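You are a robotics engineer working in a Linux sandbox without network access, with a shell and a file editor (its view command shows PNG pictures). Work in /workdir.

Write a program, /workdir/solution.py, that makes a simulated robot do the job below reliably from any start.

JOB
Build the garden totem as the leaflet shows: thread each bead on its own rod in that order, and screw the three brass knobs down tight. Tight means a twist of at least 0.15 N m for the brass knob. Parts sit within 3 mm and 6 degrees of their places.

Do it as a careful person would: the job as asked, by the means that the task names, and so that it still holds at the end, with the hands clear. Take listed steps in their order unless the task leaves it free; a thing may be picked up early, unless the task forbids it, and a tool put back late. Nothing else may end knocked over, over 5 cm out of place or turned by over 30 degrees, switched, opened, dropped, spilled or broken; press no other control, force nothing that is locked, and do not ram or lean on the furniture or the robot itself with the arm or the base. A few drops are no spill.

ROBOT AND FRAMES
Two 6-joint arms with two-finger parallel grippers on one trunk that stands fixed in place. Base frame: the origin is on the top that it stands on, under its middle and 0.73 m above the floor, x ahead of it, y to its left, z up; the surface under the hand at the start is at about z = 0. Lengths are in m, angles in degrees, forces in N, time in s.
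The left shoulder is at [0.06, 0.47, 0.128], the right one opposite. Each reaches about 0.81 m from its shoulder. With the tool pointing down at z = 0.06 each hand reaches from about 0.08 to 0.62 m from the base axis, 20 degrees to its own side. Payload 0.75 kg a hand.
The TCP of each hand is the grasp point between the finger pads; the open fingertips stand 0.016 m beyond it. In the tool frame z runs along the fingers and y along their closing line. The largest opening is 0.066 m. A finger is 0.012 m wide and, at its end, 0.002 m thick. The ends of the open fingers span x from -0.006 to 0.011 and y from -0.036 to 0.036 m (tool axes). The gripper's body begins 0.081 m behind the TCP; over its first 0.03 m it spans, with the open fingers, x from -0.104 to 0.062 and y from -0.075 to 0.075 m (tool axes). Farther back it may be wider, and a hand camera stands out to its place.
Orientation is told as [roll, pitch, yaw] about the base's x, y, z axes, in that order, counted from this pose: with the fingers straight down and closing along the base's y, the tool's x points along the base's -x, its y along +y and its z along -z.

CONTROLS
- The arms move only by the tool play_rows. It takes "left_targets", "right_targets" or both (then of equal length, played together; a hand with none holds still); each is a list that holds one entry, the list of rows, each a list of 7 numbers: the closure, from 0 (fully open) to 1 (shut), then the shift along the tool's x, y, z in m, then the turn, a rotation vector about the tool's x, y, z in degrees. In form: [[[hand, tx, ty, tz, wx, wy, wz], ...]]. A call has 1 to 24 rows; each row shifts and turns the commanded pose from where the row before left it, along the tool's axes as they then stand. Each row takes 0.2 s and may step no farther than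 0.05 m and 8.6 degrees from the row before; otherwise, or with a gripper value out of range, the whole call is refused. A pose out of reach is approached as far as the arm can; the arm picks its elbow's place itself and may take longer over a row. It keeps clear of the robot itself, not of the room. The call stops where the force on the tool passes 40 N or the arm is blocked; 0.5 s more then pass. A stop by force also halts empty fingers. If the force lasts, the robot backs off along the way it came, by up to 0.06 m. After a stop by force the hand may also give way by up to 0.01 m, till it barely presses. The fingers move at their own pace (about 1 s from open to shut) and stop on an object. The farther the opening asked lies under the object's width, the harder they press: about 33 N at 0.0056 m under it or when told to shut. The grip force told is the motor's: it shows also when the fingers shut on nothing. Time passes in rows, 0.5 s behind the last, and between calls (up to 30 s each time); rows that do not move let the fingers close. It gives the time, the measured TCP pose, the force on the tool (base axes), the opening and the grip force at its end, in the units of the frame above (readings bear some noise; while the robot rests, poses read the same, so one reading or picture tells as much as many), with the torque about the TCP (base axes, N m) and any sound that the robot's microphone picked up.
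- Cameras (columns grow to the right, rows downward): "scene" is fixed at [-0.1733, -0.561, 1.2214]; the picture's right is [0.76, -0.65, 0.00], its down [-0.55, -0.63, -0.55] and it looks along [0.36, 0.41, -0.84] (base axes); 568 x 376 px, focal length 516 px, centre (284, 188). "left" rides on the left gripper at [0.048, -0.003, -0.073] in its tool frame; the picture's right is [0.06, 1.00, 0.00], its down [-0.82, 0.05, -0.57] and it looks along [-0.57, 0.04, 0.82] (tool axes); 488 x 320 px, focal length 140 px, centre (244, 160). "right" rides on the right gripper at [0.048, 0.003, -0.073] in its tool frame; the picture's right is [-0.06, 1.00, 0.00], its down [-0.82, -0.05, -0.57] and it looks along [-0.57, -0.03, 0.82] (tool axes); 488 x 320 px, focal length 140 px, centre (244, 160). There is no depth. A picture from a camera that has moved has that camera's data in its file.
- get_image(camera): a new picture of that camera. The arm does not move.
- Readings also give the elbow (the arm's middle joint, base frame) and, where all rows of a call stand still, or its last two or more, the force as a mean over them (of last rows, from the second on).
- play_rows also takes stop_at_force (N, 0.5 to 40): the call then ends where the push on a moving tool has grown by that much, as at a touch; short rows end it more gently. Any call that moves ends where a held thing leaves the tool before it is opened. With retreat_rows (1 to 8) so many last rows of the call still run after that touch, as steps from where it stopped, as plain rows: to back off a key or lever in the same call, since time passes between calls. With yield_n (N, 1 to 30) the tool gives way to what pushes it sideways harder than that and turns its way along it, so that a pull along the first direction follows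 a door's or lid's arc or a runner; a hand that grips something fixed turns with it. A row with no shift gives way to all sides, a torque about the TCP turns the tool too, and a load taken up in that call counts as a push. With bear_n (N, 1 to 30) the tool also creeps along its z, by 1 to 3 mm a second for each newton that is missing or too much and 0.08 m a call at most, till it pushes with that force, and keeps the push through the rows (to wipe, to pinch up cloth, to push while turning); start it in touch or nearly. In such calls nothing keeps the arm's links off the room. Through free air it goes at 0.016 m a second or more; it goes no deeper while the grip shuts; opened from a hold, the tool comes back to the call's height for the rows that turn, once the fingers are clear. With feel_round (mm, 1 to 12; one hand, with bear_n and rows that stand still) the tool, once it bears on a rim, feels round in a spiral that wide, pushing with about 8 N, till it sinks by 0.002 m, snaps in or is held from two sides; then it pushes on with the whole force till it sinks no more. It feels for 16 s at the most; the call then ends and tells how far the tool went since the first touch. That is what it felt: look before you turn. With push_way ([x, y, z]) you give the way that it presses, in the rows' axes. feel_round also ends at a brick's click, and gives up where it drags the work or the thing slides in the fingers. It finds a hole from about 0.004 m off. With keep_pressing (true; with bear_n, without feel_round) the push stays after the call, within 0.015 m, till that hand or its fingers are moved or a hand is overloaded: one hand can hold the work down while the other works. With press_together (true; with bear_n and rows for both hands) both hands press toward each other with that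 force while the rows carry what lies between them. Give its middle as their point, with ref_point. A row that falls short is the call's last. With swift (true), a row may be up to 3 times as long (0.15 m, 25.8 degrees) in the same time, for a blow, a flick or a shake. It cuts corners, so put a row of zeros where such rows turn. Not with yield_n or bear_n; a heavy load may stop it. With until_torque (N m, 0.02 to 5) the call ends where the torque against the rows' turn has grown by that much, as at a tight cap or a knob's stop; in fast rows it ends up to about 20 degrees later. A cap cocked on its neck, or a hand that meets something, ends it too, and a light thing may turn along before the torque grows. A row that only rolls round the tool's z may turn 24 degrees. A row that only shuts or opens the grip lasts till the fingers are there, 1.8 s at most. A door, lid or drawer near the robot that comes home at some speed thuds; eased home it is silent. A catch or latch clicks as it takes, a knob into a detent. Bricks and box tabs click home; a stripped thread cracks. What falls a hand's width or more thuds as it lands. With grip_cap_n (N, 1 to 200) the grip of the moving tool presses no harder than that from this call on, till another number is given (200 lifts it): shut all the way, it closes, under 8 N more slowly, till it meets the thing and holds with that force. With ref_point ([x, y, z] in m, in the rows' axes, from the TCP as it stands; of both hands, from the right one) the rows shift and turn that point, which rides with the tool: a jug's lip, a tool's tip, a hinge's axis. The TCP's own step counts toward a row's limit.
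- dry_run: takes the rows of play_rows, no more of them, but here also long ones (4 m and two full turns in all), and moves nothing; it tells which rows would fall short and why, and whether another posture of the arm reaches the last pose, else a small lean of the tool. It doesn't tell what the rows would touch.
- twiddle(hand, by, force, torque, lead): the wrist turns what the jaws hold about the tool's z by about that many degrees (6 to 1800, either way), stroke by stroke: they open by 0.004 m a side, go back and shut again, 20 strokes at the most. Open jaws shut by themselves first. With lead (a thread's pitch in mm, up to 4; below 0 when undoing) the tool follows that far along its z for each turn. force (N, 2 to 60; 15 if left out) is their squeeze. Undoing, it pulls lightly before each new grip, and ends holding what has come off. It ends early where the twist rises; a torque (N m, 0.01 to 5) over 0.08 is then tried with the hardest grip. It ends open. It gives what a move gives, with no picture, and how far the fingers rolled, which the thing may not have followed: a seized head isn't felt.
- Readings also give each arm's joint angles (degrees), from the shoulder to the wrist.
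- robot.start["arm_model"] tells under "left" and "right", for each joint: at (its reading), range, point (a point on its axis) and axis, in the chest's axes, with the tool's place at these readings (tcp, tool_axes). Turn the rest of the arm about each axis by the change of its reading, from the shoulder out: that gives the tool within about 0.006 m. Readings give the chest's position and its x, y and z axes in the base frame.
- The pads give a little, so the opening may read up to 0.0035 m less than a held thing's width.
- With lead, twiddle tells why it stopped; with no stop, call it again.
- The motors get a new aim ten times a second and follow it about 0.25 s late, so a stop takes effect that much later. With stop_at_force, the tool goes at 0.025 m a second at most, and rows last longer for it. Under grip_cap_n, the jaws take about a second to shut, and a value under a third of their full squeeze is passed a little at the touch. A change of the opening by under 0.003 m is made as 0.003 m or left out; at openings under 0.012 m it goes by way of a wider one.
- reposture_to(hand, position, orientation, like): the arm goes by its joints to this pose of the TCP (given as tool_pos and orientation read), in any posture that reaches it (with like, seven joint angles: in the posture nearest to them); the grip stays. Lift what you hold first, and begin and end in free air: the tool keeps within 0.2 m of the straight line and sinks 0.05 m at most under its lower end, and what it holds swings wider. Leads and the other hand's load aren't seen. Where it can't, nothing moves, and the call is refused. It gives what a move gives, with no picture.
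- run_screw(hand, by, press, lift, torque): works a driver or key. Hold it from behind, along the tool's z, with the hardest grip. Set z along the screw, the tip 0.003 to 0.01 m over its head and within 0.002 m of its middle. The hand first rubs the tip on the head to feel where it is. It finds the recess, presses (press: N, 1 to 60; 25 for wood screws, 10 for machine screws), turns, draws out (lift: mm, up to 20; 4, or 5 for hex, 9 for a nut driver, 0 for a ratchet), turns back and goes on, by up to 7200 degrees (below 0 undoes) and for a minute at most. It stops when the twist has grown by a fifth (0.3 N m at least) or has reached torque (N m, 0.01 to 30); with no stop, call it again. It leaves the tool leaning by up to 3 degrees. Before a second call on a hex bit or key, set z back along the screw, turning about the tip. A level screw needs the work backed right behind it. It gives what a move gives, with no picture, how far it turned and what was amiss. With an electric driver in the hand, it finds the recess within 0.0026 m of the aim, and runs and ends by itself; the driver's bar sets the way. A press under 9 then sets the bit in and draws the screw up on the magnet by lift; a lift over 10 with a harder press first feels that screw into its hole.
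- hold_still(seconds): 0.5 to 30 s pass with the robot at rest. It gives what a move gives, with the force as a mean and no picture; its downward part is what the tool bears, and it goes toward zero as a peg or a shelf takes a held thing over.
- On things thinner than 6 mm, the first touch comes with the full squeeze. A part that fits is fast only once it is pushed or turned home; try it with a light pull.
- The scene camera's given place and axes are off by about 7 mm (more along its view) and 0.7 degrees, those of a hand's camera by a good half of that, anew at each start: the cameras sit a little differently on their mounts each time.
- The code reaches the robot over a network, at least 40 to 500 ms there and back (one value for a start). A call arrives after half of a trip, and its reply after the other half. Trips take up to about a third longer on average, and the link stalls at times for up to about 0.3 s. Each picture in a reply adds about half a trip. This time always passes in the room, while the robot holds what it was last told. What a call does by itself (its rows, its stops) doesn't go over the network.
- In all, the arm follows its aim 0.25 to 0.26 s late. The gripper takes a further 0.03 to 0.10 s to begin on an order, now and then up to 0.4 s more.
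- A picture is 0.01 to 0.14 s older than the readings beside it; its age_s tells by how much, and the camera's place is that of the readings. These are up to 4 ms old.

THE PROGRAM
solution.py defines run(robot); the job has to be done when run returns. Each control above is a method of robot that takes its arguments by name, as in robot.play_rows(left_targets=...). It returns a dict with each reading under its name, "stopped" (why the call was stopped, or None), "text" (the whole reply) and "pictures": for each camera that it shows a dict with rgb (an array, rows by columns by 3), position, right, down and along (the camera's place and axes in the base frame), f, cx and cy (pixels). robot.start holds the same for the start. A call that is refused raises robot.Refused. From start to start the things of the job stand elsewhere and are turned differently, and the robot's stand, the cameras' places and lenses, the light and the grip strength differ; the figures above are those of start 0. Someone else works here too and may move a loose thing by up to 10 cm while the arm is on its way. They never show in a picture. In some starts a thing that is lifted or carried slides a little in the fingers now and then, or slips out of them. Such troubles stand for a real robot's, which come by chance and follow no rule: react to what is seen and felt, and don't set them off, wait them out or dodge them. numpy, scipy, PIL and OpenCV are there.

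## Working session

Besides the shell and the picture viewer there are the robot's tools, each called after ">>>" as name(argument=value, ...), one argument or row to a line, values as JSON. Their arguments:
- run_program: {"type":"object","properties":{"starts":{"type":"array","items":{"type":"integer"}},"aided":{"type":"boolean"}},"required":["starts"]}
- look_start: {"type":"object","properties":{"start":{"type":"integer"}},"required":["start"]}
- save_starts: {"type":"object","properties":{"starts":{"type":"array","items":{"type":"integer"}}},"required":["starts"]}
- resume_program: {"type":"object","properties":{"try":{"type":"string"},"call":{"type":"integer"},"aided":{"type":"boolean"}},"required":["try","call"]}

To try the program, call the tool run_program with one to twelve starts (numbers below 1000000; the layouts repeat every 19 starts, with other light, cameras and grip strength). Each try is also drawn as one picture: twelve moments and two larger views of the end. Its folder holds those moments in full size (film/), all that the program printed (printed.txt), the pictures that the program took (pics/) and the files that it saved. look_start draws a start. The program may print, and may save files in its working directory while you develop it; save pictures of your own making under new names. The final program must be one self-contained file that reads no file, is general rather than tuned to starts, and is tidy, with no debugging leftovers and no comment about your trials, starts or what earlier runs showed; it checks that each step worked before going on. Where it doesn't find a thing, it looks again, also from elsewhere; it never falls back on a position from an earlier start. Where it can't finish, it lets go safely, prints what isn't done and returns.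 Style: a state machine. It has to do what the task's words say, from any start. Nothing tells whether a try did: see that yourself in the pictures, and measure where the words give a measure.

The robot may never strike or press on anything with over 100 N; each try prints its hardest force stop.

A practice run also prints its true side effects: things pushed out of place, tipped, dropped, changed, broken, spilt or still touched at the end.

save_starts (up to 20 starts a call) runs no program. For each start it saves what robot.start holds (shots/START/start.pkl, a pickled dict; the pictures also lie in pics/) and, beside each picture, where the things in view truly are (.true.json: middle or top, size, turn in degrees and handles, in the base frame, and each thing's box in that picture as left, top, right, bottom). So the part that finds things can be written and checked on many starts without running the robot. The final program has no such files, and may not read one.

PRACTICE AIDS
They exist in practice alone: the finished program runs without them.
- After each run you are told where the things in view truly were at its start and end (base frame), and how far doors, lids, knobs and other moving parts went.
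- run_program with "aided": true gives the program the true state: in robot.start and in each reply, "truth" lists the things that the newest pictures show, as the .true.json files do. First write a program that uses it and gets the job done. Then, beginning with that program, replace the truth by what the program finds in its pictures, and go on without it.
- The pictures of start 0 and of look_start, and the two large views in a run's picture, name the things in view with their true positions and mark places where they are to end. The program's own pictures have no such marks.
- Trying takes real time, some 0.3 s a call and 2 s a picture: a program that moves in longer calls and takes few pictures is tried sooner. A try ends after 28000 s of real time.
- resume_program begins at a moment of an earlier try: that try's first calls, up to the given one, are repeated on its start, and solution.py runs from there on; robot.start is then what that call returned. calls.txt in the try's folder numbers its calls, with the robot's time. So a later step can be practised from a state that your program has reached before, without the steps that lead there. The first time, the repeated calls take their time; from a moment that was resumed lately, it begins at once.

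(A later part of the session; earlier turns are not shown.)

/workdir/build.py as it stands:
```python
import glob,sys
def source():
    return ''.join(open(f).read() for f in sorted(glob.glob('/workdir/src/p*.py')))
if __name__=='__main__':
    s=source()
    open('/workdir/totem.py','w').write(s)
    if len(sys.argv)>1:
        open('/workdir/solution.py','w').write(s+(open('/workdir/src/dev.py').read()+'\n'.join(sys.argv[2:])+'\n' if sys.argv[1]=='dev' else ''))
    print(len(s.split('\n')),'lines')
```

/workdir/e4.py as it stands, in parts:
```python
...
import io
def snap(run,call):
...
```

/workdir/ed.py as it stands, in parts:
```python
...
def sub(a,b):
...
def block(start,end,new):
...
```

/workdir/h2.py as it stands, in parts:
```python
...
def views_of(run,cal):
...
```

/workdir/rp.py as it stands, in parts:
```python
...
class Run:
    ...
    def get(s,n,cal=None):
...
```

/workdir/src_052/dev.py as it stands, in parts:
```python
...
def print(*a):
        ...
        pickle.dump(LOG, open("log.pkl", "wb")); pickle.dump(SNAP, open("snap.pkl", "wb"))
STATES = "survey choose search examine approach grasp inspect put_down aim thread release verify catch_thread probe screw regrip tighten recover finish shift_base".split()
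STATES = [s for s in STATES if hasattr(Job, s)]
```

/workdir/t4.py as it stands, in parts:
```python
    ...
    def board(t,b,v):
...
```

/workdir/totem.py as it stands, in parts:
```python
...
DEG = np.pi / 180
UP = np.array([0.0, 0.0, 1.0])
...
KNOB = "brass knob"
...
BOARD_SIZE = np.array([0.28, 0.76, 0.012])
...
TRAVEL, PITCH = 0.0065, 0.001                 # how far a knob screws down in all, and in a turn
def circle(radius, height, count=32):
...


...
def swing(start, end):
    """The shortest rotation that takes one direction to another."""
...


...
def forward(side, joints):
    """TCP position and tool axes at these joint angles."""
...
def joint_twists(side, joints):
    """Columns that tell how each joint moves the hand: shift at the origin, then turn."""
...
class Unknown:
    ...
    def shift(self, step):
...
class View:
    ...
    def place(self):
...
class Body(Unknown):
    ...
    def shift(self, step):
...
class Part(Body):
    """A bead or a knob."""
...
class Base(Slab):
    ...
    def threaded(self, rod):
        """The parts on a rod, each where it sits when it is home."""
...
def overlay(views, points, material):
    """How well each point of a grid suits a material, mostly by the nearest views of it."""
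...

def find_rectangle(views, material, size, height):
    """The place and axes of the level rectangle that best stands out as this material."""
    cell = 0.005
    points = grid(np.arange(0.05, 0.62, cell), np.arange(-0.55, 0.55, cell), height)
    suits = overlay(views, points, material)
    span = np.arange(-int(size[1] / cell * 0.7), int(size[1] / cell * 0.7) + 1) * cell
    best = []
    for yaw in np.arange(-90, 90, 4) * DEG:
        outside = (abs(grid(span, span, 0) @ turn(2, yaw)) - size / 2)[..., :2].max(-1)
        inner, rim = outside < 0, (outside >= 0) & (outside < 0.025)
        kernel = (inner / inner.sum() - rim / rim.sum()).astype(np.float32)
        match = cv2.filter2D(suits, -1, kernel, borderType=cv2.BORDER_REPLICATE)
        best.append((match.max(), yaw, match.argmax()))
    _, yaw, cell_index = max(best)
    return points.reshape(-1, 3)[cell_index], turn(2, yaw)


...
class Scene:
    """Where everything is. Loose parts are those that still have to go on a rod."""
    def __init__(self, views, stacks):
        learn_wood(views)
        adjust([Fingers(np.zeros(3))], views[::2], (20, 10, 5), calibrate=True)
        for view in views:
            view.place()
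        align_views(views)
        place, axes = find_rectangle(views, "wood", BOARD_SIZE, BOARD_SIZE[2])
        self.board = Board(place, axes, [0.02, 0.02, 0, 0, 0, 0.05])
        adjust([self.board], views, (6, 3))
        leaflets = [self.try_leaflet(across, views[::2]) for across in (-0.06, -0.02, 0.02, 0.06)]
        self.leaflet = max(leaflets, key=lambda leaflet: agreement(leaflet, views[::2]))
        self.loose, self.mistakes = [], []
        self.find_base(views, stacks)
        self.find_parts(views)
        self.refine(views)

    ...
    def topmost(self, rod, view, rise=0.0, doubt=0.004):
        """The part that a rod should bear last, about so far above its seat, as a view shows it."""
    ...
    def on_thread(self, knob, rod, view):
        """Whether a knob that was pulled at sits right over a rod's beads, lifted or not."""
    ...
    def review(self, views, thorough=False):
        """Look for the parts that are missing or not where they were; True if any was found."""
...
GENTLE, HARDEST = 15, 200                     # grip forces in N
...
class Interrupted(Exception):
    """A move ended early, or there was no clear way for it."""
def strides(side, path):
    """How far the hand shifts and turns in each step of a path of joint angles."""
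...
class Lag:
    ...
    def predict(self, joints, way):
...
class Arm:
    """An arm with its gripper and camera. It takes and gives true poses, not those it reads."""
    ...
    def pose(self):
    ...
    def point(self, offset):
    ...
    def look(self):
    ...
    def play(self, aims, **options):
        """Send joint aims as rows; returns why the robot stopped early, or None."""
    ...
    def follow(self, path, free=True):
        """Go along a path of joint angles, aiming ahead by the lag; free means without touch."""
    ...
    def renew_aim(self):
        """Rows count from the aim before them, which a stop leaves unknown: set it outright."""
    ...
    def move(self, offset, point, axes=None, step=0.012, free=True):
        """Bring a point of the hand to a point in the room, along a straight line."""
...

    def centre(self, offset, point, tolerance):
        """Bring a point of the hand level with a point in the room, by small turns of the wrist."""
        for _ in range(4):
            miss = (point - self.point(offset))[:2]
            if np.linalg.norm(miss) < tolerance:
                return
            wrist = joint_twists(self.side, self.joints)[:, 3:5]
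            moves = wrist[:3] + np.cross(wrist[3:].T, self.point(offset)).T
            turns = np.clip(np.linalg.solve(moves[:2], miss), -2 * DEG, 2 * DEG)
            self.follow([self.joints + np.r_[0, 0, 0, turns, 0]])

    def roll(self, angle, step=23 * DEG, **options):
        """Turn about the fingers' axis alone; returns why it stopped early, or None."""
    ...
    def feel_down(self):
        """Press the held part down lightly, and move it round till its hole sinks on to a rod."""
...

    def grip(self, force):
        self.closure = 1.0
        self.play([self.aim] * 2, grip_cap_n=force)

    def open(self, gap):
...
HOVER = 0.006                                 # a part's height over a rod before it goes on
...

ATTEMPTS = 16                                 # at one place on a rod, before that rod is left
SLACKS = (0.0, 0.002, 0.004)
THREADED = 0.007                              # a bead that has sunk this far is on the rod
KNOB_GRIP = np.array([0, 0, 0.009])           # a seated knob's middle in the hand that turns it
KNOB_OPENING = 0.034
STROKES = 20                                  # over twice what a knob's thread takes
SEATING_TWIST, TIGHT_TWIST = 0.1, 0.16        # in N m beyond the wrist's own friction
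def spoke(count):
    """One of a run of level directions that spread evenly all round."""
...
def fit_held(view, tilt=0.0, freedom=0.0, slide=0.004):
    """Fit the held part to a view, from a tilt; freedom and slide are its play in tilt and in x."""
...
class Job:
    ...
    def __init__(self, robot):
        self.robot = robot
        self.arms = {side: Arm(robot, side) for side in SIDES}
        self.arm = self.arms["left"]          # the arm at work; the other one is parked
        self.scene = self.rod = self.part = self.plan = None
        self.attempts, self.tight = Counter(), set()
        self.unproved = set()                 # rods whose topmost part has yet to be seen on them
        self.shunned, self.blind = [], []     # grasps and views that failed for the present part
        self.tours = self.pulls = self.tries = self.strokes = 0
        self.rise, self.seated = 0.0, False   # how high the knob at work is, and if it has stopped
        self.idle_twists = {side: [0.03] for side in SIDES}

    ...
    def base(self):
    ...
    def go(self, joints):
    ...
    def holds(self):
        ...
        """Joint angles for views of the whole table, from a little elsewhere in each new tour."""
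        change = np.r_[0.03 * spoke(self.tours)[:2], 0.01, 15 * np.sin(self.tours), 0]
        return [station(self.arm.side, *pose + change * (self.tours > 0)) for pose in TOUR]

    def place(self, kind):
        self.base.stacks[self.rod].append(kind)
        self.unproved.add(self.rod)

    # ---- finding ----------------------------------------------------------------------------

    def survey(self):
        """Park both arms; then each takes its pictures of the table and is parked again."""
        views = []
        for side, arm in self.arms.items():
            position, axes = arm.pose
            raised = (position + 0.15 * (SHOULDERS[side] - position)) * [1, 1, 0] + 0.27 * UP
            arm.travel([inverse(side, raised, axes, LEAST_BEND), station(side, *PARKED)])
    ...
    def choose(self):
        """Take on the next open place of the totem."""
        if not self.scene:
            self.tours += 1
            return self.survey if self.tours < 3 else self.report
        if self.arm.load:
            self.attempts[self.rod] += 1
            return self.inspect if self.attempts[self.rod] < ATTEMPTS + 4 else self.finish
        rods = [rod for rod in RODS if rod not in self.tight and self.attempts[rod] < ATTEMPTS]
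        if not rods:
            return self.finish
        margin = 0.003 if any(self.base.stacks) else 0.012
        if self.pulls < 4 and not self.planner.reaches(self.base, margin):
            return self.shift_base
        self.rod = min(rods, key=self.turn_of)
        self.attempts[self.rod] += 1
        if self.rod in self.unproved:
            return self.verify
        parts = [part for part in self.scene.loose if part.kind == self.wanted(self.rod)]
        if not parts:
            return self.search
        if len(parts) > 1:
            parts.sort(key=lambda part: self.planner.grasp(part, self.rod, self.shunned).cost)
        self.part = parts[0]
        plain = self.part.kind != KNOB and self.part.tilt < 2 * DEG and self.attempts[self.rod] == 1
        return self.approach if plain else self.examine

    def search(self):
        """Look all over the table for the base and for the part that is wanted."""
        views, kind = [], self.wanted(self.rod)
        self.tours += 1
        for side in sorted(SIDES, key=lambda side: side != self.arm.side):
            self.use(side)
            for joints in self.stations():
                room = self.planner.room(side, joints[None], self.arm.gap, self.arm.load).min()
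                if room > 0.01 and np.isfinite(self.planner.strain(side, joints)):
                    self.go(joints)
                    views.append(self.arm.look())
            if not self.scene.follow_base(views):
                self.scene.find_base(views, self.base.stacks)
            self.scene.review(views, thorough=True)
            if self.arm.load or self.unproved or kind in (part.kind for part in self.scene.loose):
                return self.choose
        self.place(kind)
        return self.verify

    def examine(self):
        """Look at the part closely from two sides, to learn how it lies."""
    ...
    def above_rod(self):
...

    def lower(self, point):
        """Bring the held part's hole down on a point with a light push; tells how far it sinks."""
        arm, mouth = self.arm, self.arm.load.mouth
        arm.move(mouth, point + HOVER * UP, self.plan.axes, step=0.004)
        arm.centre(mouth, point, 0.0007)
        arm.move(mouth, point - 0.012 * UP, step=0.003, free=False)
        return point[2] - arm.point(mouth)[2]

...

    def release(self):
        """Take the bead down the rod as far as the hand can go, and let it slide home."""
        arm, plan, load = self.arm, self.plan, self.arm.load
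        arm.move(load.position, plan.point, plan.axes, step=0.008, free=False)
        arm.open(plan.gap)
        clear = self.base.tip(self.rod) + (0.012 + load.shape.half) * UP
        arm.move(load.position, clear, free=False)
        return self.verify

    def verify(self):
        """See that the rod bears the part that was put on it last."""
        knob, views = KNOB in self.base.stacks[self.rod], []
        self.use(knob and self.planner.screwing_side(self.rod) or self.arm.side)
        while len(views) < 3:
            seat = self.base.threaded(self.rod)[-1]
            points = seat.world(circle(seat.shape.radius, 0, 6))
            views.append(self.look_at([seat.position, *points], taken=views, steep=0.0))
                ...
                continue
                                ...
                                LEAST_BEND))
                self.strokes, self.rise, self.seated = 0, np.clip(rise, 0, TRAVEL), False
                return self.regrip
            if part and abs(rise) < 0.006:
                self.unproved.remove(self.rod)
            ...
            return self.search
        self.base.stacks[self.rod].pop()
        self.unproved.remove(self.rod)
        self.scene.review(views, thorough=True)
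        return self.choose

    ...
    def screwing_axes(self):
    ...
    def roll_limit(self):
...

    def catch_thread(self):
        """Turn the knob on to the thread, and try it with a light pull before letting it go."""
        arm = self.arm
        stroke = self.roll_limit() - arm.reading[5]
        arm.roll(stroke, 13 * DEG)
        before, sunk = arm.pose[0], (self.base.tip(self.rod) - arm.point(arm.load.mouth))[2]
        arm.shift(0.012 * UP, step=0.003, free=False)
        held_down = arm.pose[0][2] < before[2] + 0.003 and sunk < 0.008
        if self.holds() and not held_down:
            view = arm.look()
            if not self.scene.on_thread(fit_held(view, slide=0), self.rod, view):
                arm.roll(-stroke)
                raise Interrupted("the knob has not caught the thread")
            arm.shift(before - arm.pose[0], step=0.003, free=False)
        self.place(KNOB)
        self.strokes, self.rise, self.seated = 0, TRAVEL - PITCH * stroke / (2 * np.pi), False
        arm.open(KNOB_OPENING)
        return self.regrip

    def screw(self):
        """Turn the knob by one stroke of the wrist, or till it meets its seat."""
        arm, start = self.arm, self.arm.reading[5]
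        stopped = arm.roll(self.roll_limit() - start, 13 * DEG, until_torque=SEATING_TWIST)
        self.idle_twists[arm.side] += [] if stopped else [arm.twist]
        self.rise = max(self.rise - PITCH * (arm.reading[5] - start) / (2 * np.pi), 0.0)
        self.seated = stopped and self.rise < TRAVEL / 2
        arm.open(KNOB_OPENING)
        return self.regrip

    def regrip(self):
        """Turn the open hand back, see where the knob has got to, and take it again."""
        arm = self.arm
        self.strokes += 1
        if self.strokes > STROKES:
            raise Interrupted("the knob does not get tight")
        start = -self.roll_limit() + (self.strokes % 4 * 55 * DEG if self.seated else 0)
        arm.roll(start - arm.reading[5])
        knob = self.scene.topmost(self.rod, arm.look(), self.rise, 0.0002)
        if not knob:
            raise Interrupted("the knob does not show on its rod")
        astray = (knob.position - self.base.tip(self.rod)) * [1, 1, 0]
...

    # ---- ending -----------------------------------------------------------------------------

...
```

```bash
cd /workdir; cat ed.py; cat > ed54.py <<'EOF'
from ed import *
sub('''def find_rectangle(views, material, size, height):
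    """The place and axes of the level rectangle that best stands out as this material."""''',
'''def find_rectangle(views, material, size, height, strictness=1):
    """The place and axes of the level rectangle that best stands out as this material."""''')
sub('''    suits = overlay(views, points, material)
    span''','''    suits = overlay(views, points, material) ** strictness
    span''')
sub('''find_rectangle(views, "wood", BOARD_SIZE, BOARD_SIZE[2])''','''find_rectangle(views, "wood", BOARD_SIZE, BOARD_SIZE[2], strictness=4)''')

sub('''    def centre(self, offset, point, tolerance):''','''    def wrist_turns(self, offset):
        """The joint turns per level shift of a point of the hand, with the wrist alone moving."""
        wrist = joint_twists(self.side, self.joints)[:, 3:5]
        moves = wrist[:3] + np.cross(wrist[3:].T, self.point(offset)).T
        return np.linalg.inv(moves[:2]).T @ np.eye(6)[3:5]

    def centre(self, offset, point, tolerance):''')
sub('''            wrist = joint_twists(self.side, self.joints)[:, 3:5]
            moves = wrist[:3] + np.cross(wrist[3:].T, self.point(offset)).T
            turns = np.clip(np.linalg.solve(moves[:2], miss), -2 * DEG, 2 * DEG)
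            self.follow([self.joints + np.r_[0, 0, 0, turns, 0]])
''','''            self.follow([self.joints + np.clip(miss @ self.wrist_turns(offset), -2 * DEG, 2 * DEG)])
''')
sub('''    def grip(self, force):''','''    def stir_and_turn(self, angle):
        """Press the held part lightly on a rod, stir it till its hole finds the tip, and turn it."""
        radii = 0.005 * np.r_[np.linspace(0.25, 1, 38), np.linspace(0.9, 0, 10)]
        spiral = radii[:, None] * np.tile(circle(1, 0, 8)[:, :2], (6, 1))
        self.play(self.aim + spiral @ self.wrist_turns(self.load.mouth), bear_n=3.5)
        self.roll(angle, 13 * DEG, bear_n=3.5)
        self.renew_aim()

    def grip(self, force):''')

sub('ATTEMPTS = 16 ','ATTEMPTS = 20 ')
sub('KNOB_OPENING = 0.034\n','KNOB_OPENING = 0.05                           # wide, as the soft arm springs aside on letting go\n')
sub('''        self.shunned, self.blind = [], []''','''        self.screwed = set()                  # rods whose knob is well on its thread
        self.shunned, self.blind = [], []''')
block('    def lower(self, point):','    def release(self):','''    def lower(self, point, depth):
        """Bring the held part's hole down on a point, aiming so far below it for a light push."""
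        arm, mouth = self.arm, self.arm.load.mouth
        arm.move(mouth, point + HOVER * UP, self.plan.axes, step=0.004)
        arm.centre(mouth, point, 0.0007)
        arm.move(mouth, point - depth * UP, step=0.003, free=False)

    def sunk_on_rod(self):
        """Whether the held bead has gone down the rod, rather than slid off its tip."""
        way = self.base.tip(self.rod) - self.arm.point(self.arm.load.mouth)
        return way[2] > max(THREADED, 2.5 * np.linalg.norm(way[:2]))

    def thread(self):
        """Lower the part on to the rod's tip; with a bead that does not sink, feel for the tip."""
        arm, load, tip = self.arm, self.arm.load, self.base.tip(self.rod)
        aside = (self.tries > 0) * spoke(self.attempts[self.rod])
        self.tries += 1
        self.go(self.above_rod())
        if load.kind == KNOB:
            arm.grip(HARDEST)
            self.lower(tip + 0.002 * UP + 0.001 * aside, 0.009)
            return self.catch_thread
        self.lower(tip + 0.0025 * aside, 0.012)
        if not self.sunk_on_rod():
            arm.feel_down()
        if not self.sunk_on_rod():
            raise Interrupted("the bead does not go on the rod")
        self.place(load.kind)
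        return self.release

''')
sub('''                self.strokes, self.rise, self.seated = 0, np.clip(rise, 0, TRAVEL), False
''','''                self.strokes, self.rise, self.seated = 0, np.clip(rise, 0, TRAVEL), False
                self.tries += 1
''')
sub('''        self.base.stacks[self.rod].pop()
        self.unproved.remove(self.rod)
        self.scene.review(views, thorough=True)''','''        self.unplace()
        self.scene.review(views, thorough=True)''')
sub('''    # ---- finding ---''','''    def unplace(self):
        self.base.stacks[self.rod].pop()
        self.unproved.remove(self.rod)

    # ---- finding ---''')
block('    def catch_thread(self):','    # ---- ending','''    def catch_thread(self):
        """Turn the knob on to the thread, and try it with a light pull before letting it go."""
        arm = self.arm
        stroke = self.roll_limit() - arm.reading[5]
        arm.stir_and_turn(stroke)
        before, sunk = arm.pose[0], (self.base.tip(self.rod) - arm.point(arm.load.mouth))[2]
        arm.shift(0.012 * UP, step=0.003, free=False)
        lift = arm.pose[0][2] - before[2]
        if self.holds() and (lift > 0.003 or sunk > 0.008):
            view = arm.look()
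            if lift > 0.01 or not self.scene.on_thread(fit_held(view, slide=0), self.rod, view):
                arm.roll(min(-stroke, -self.roll_limit() - arm.reading[5]))
                raise Interrupted("the knob has not caught the thread")
            arm.shift(before - arm.pose[0], step=0.003, free=False)
        self.place(KNOB)
        self.strokes, self.rise, self.seated = 0, TRAVEL - PITCH * stroke / (2 * np.pi), False
        self.tries = 0
        arm.open(KNOB_OPENING)
        return self.regrip

    def screw(self):
        """Turn the knob by one stroke of the wrist, or till it meets its seat."""
        arm, start = self.arm, self.arm.reading[5]
        stopped = arm.roll(self.roll_limit() - start, 13 * DEG, until_torque=SEATING_TWIST)
        self.idle_twists[arm.side] += [] if stopped else [arm.twist]
        self.rise = max(self.rise - PITCH * (arm.reading[5] - start) / (2 * np.pi), 0.0)
        self.seated = stopped and self.rise < TRAVEL / 2
        self.screwed.add(self.rod)
        arm.open(KNOB_OPENING)
        return self.regrip

    def grip_knob(self):
        """Close the hand on the knob, at the height that suits it once it is seated."""
        arm, seat, axes = self.arm, self.base.threaded(self.rod)[-1].position, self.arm.pose[1]
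        axes = swing(axes[:, 2], self.screwing_axes()[:, 2]) @ axes
        for _ in range(3):
            miss = seat - arm.point(KNOB_GRIP)
            if np.linalg.norm(miss) < 0.0028:
                break
            if miss[2] > -0.005:
                arm.shift((0.008 + miss[2]) * UP, step=0.003)
            arm.move(KNOB_GRIP, seat, axes, step=0.003)
        arm.centre(KNOB_GRIP, seat, 0.0007)
        arm.grip(HARDEST)

    def regrip(self):
        """Turn the open hand back, see where the knob has got to, and take it again."""
        arm = self.arm
        self.strokes += 1
        if self.strokes > STROKES:
            self.attempts[self.rod] += ATTEMPTS // 4
            raise Interrupted("the knob does not get tight")
        start = -self.roll_limit() + (self.strokes % 4 * 55 * DEG if self.seated else 0)
        arm.roll(start - arm.reading[5])
        if self.tries >= 2 and self.rod not in self.screwed:
            return self.retake
        knob = self.scene.topmost(self.rod, arm.look(), self.rise, 0.0002)
        if not knob:
            raise Interrupted("the knob does not show on its rod")
        astray = (knob.position - self.base.tip(self.rod)) * [1, 1, 0]
        self.base.position = self.base.position + astray
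        self.grip_knob()
        if abs(arm.gap + 0.001 - 2 * knob.shape.radius) > 0.0015:
            raise Interrupted("the knob is not in the hand as it should be")
        return self.tighten if self.seated else self.screw

    def retake(self):
        """Take hold of a knob that may only lean on its rod's tip, to start it anew."""
        self.grip_knob()
        self.arm.load = Part(KNOB, KNOB_GRIP - self.rise * UP, -UP)
        if not self.holds():
            raise Interrupted("the knob is not in the hand as it should be")
        self.unplace()
        return self.catch_thread

    def tighten(self):
        """Twist the seated knob till the fingers creep on it, and measure the twist it bears."""
        arm, twists = self.arm, []
        for _ in range(6):
            arm.roll(5 * DEG)
            twists.append(arm.twist)
        twist = np.mean(twists[2:]) - np.median(self.idle_twists[arm.side])
        if twist < TIGHT_TWIST:
            self.seated = twist > SEATING_TWIST / 2
            arm.open(KNOB_OPENING)
            return self.regrip
        arm.roll(10 * DEG)                    # a margin for the noise in the readings
        arm.open(KNOB_OPENING)
        self.tight.add(self.rod)
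        self.unproved.remove(self.rod)
        self.shunned = []
        arm.shift(0.025 * UP)
        return self.choose

''')
EOF
python ed54.py; sed -i 's/catch_thread probe screw/catch_thread retake screw/' src/dev.py; python build.py; awk 'length>100' totem.py; cat g10.py | head -40; grep -n "def mouth" -B2 -A6 src/p2_vision.py; grep -n "class Part" -A22 src/p2_vision.py
```

```text
import glob
def sub(a,b):
    fs=[f for f in glob.glob('/workdir/src/*.py') if a in open(f).read()]
    assert len(fs)==1,(fs,a)
    s=open(fs[0]).read();assert s.count(a)==1,(s.count(a),a)
    open(fs[0],'w').write(s.replace(a,b))
def block(start,end,new):
    fs=[f for f in glob.glob('/workdir/src/p*.py') if start in open(f).read()]
    assert len(fs)==1,(fs,start)
    s=open(fs[0]).read();assert s.count(start)==1;i=s.index(start);j=s.index(end,i+1) if end else len(s)
    open(fs[0],'w').write(s[:i]+new+s[j:])
2125 lines
        """Press the held part lightly on a rod, stir it till its hole finds the tip, and turn it."""
from rp import *
from e4 import snap
np.set_printoptions(precision=1,suppress=True)
class Rb:
    class Refused(Exception): pass
def play(self,aims,**o):
    self.aim=aims[-1];self.reading=self.aim-self.lag.predict(self.aim,np.zeros(6));return None
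Arm.play=play;Arm.renew_aim=lambda s:None
for run,n in (('051_start73',95),('051_start73',122),('051_start57',295)):
    R=Run(run);SN=pickle.load(open(f'runs/{run}/snap.pkl','rb'));e=R.log[n-1]
    c=max(c for c in SN if SN[c][0]=='thread' and c<e['call']);j=snap(run,c);j.robot=Rb
    Arm.look=lambda s:R.get(n)[0]
    st=j.thread
    for _ in range(2):
        try: st=st();print(run,n,st.__name__)
        except Interrupted as x: print('interrupted',x);st=j.recover();print(st.__name__,st().__name__)
# loads
for d in sorted(glob.glob('runs/051*')):
    R=Run(d[5:]);out=[]
    for n in R.where('inspect','aim'):
        v,S=R.get(n)
        if v.load and v.load.kind==KNOB:
            p=fit_load(v);out.append('%s%d %s>%s %d'%(v.entry['state'][0],n,v.load.position[[0,2]]*1000,p and p.position[[0,2]]*1000,angle_between(p.axis,v.load.axis)/DEG if p else -1))
    print(d[14:],' | '.join(out[:8]))
R=Run('051_start57');v,S=R.get(91);print(S.follow_part(S.part,[v]))
for ns in ((92,93),(104,105),(107,108),(152,153)):
    V=[R.get(n)[0] for n in ns];S=R.get(ns[0])[1];print(S.recognise(S.part,V),S.part.tilt/DEG)
192-
193-    @property
194:    def mouth(self):
195-        """The middle of its lower face, where the rod enters."""
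196-        return self.position - self.shape.half * self.axis
197-
198-    @property
199-    def tilt(self):
200-        tilt = angle_between(self.axis, UP)
177:class Part(Body):
178-    """A bead or a knob."""
179-
180-    def __init__(self, kind, position, axis=UP, spread=np.zeros(6)):
181-        super().__init__(position, swing(UP, axis), spread)
182-        self.kind, self.colour, self.shape = kind, kind.split()[0], shape_of(kind)
183-
184-    @property
185-    def axis(self):
186-        return self.axes[:, 2]
187-
188-    @property
189-    def plainness(self):
190-        """A barrel shows little but its bare face, which has the colour of the board."""
191-        return 0.75 if "barrel" in self.kind else 1.0
192-
193-    @property
194-    def mouth(self):
195-        """The middle of its lower face, where the rod enters."""
196-        return self.position - self.shape.half * self.axis
197-
198-    @property
199-    def tilt(self):
```

```bash
cd /workdir; cat > ed55.py <<'EOF'
from ed import *
sub('stir it till its hole finds the tip, and turn it."""','stir it till its hole has the tip, and turn it."""')
sub('''        self.place(kind)
        return self.verify

    def examine''','''        self.attempts[self.rod] += 1
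        self.place(kind)
        return self.verify

    def examine''')
EOF
python ed55.py; python build.py; awk 'length>100' totem.py; python -m pyflakes totem.py 2>&1 | head; cat > h6.py <<'EOF'
from rp import *
from e4 import snap
np.set_printoptions(precision=1,suppress=True)
class Rb:
    class Refused(Exception): pass
def play(self,aims,**o):
    aims=np.array(aims); sh,tu=strides(self.side,np.array([self.aim,*aims]))
    if o.get('bear_n'): print('   bear',len(aims),'max shift %.1f turn %.1f'%(np.linalg.norm(sh,axis=1).max()*1000,np.linalg.norm(tu,axis=1).max()/DEG),'mouth span',np.ptp([forward(self.side,a)[0]+forward(self.side,a)[1]@self.load.mouth for a in aims],axis=0)*1000)
    if self.closure==1: self.gap=0.0242
    self.aim=aims[-1];self.reading=self.aim-self.lag.predict(self.aim,np.zeros(6));return None
Arm.play=play;Arm.renew_aim=lambda s:None
def drive(j,st,pics,R,count):
    j.robot=Rb;j.screwed=set(); it=iter(pics)
    Arm.look=lambda s:R.get(next(it))[0]
    for _ in range(count):
        name=st.__name__
        try: st=st();print(name,'->',st.__name__,j.tries)
        except Interrupted as x: print(name,'interrupted',x);st=j.recover
        except StopIteration: break
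R=Run('052_start83');j=snap('052_start83',723);drive(j,j.thread,[163],R,4)
print();j=snap('052_start83',741);j.tries=0;drive(j,j.verify,[165,166,167,168,169,163,163],R,9)
print();R=Run('052_start87');j=snap('052_start87',266);drive(j,j.thread,[],R,2)
print();R=Run('052_start85');j=snap('052_start85',1402);j.arm.twist=0.3;drive(j,j.tighten,[],R,1)
EOF
python h6.py; cat > h7.py <<'EOF'
from h2 import *
def one(run):
    R,vs=views_of(run,1); S=Scene(vs,[[],[],[]]); return run,S.board.position*1000,S.leaflet.position*1000,len(S.loose),S.base.position*1000
np.set_printoptions(precision=1,suppress=True)
for r in Pool(2).imap(one,['052_start82','052_start86','051_start71','052_start87']): print(*r)
EOF
python h7.py
```

```text
2126 lines
python3.13: No module named pyflakes
thread -> catch_thread 1
   bear 48 max shift 3.5 turn 1.0 mouth span [9.4 9.2 0.3]
   bear 23 max shift 0.0 turn 12.5 mouth span [1. 1. 0.]
catch_thread interrupted the knob has not caught the thread
recover -> choose 1
choose -> inspect 1

verify -> regrip 1
regrip interrupted the knob does not show on its rod
recover -> choose 1
choose -> verify 1
verify -> regrip 2
regrip -> retake 2
retake -> catch_thread 2
   bear 48 max shift 3.5 turn 1.0 mouth span [9.4 9.2 0.2]
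   bear 24 max shift 0.0 turn 12.5 mouth span [0.1 0.1 0. ]
catch_thread interrupted the knob has not caught the thread
recover -> choose 2

thread -> release 1
release -> verify 1

tighten -> choose 1
052_start82 [345.8  13.6  12. ] [531.7  20.1   4.2] 19 [249.6  18.7  40.8]
052_start86 [359.   15.5  12. ] [544.6  17.5   3.2] 19 [318.8  15.5  40.9]
051_start71 [349.6  64.4  12. ] [525.2 119.9   2.4] 19 [309.5  64.5  40.5]
052_start87 [300.   11.5  12. ] [483.5  16.3   2.9] 18 [216.8  21.1  41. ]
```

```bash
cd /workdir; cp -r src src_054; python build.py dev; python -c "import ast;ast.parse(open('solution.py').read())"; tail -3 solution.py
```

```text
2126 lines
STATES = "survey choose search examine approach grasp inspect put_down aim thread release verify catch_thread retake screw regrip tighten recover finish shift_base".split()
STATES = [s for s in STATES if hasattr(Job, s)]
```

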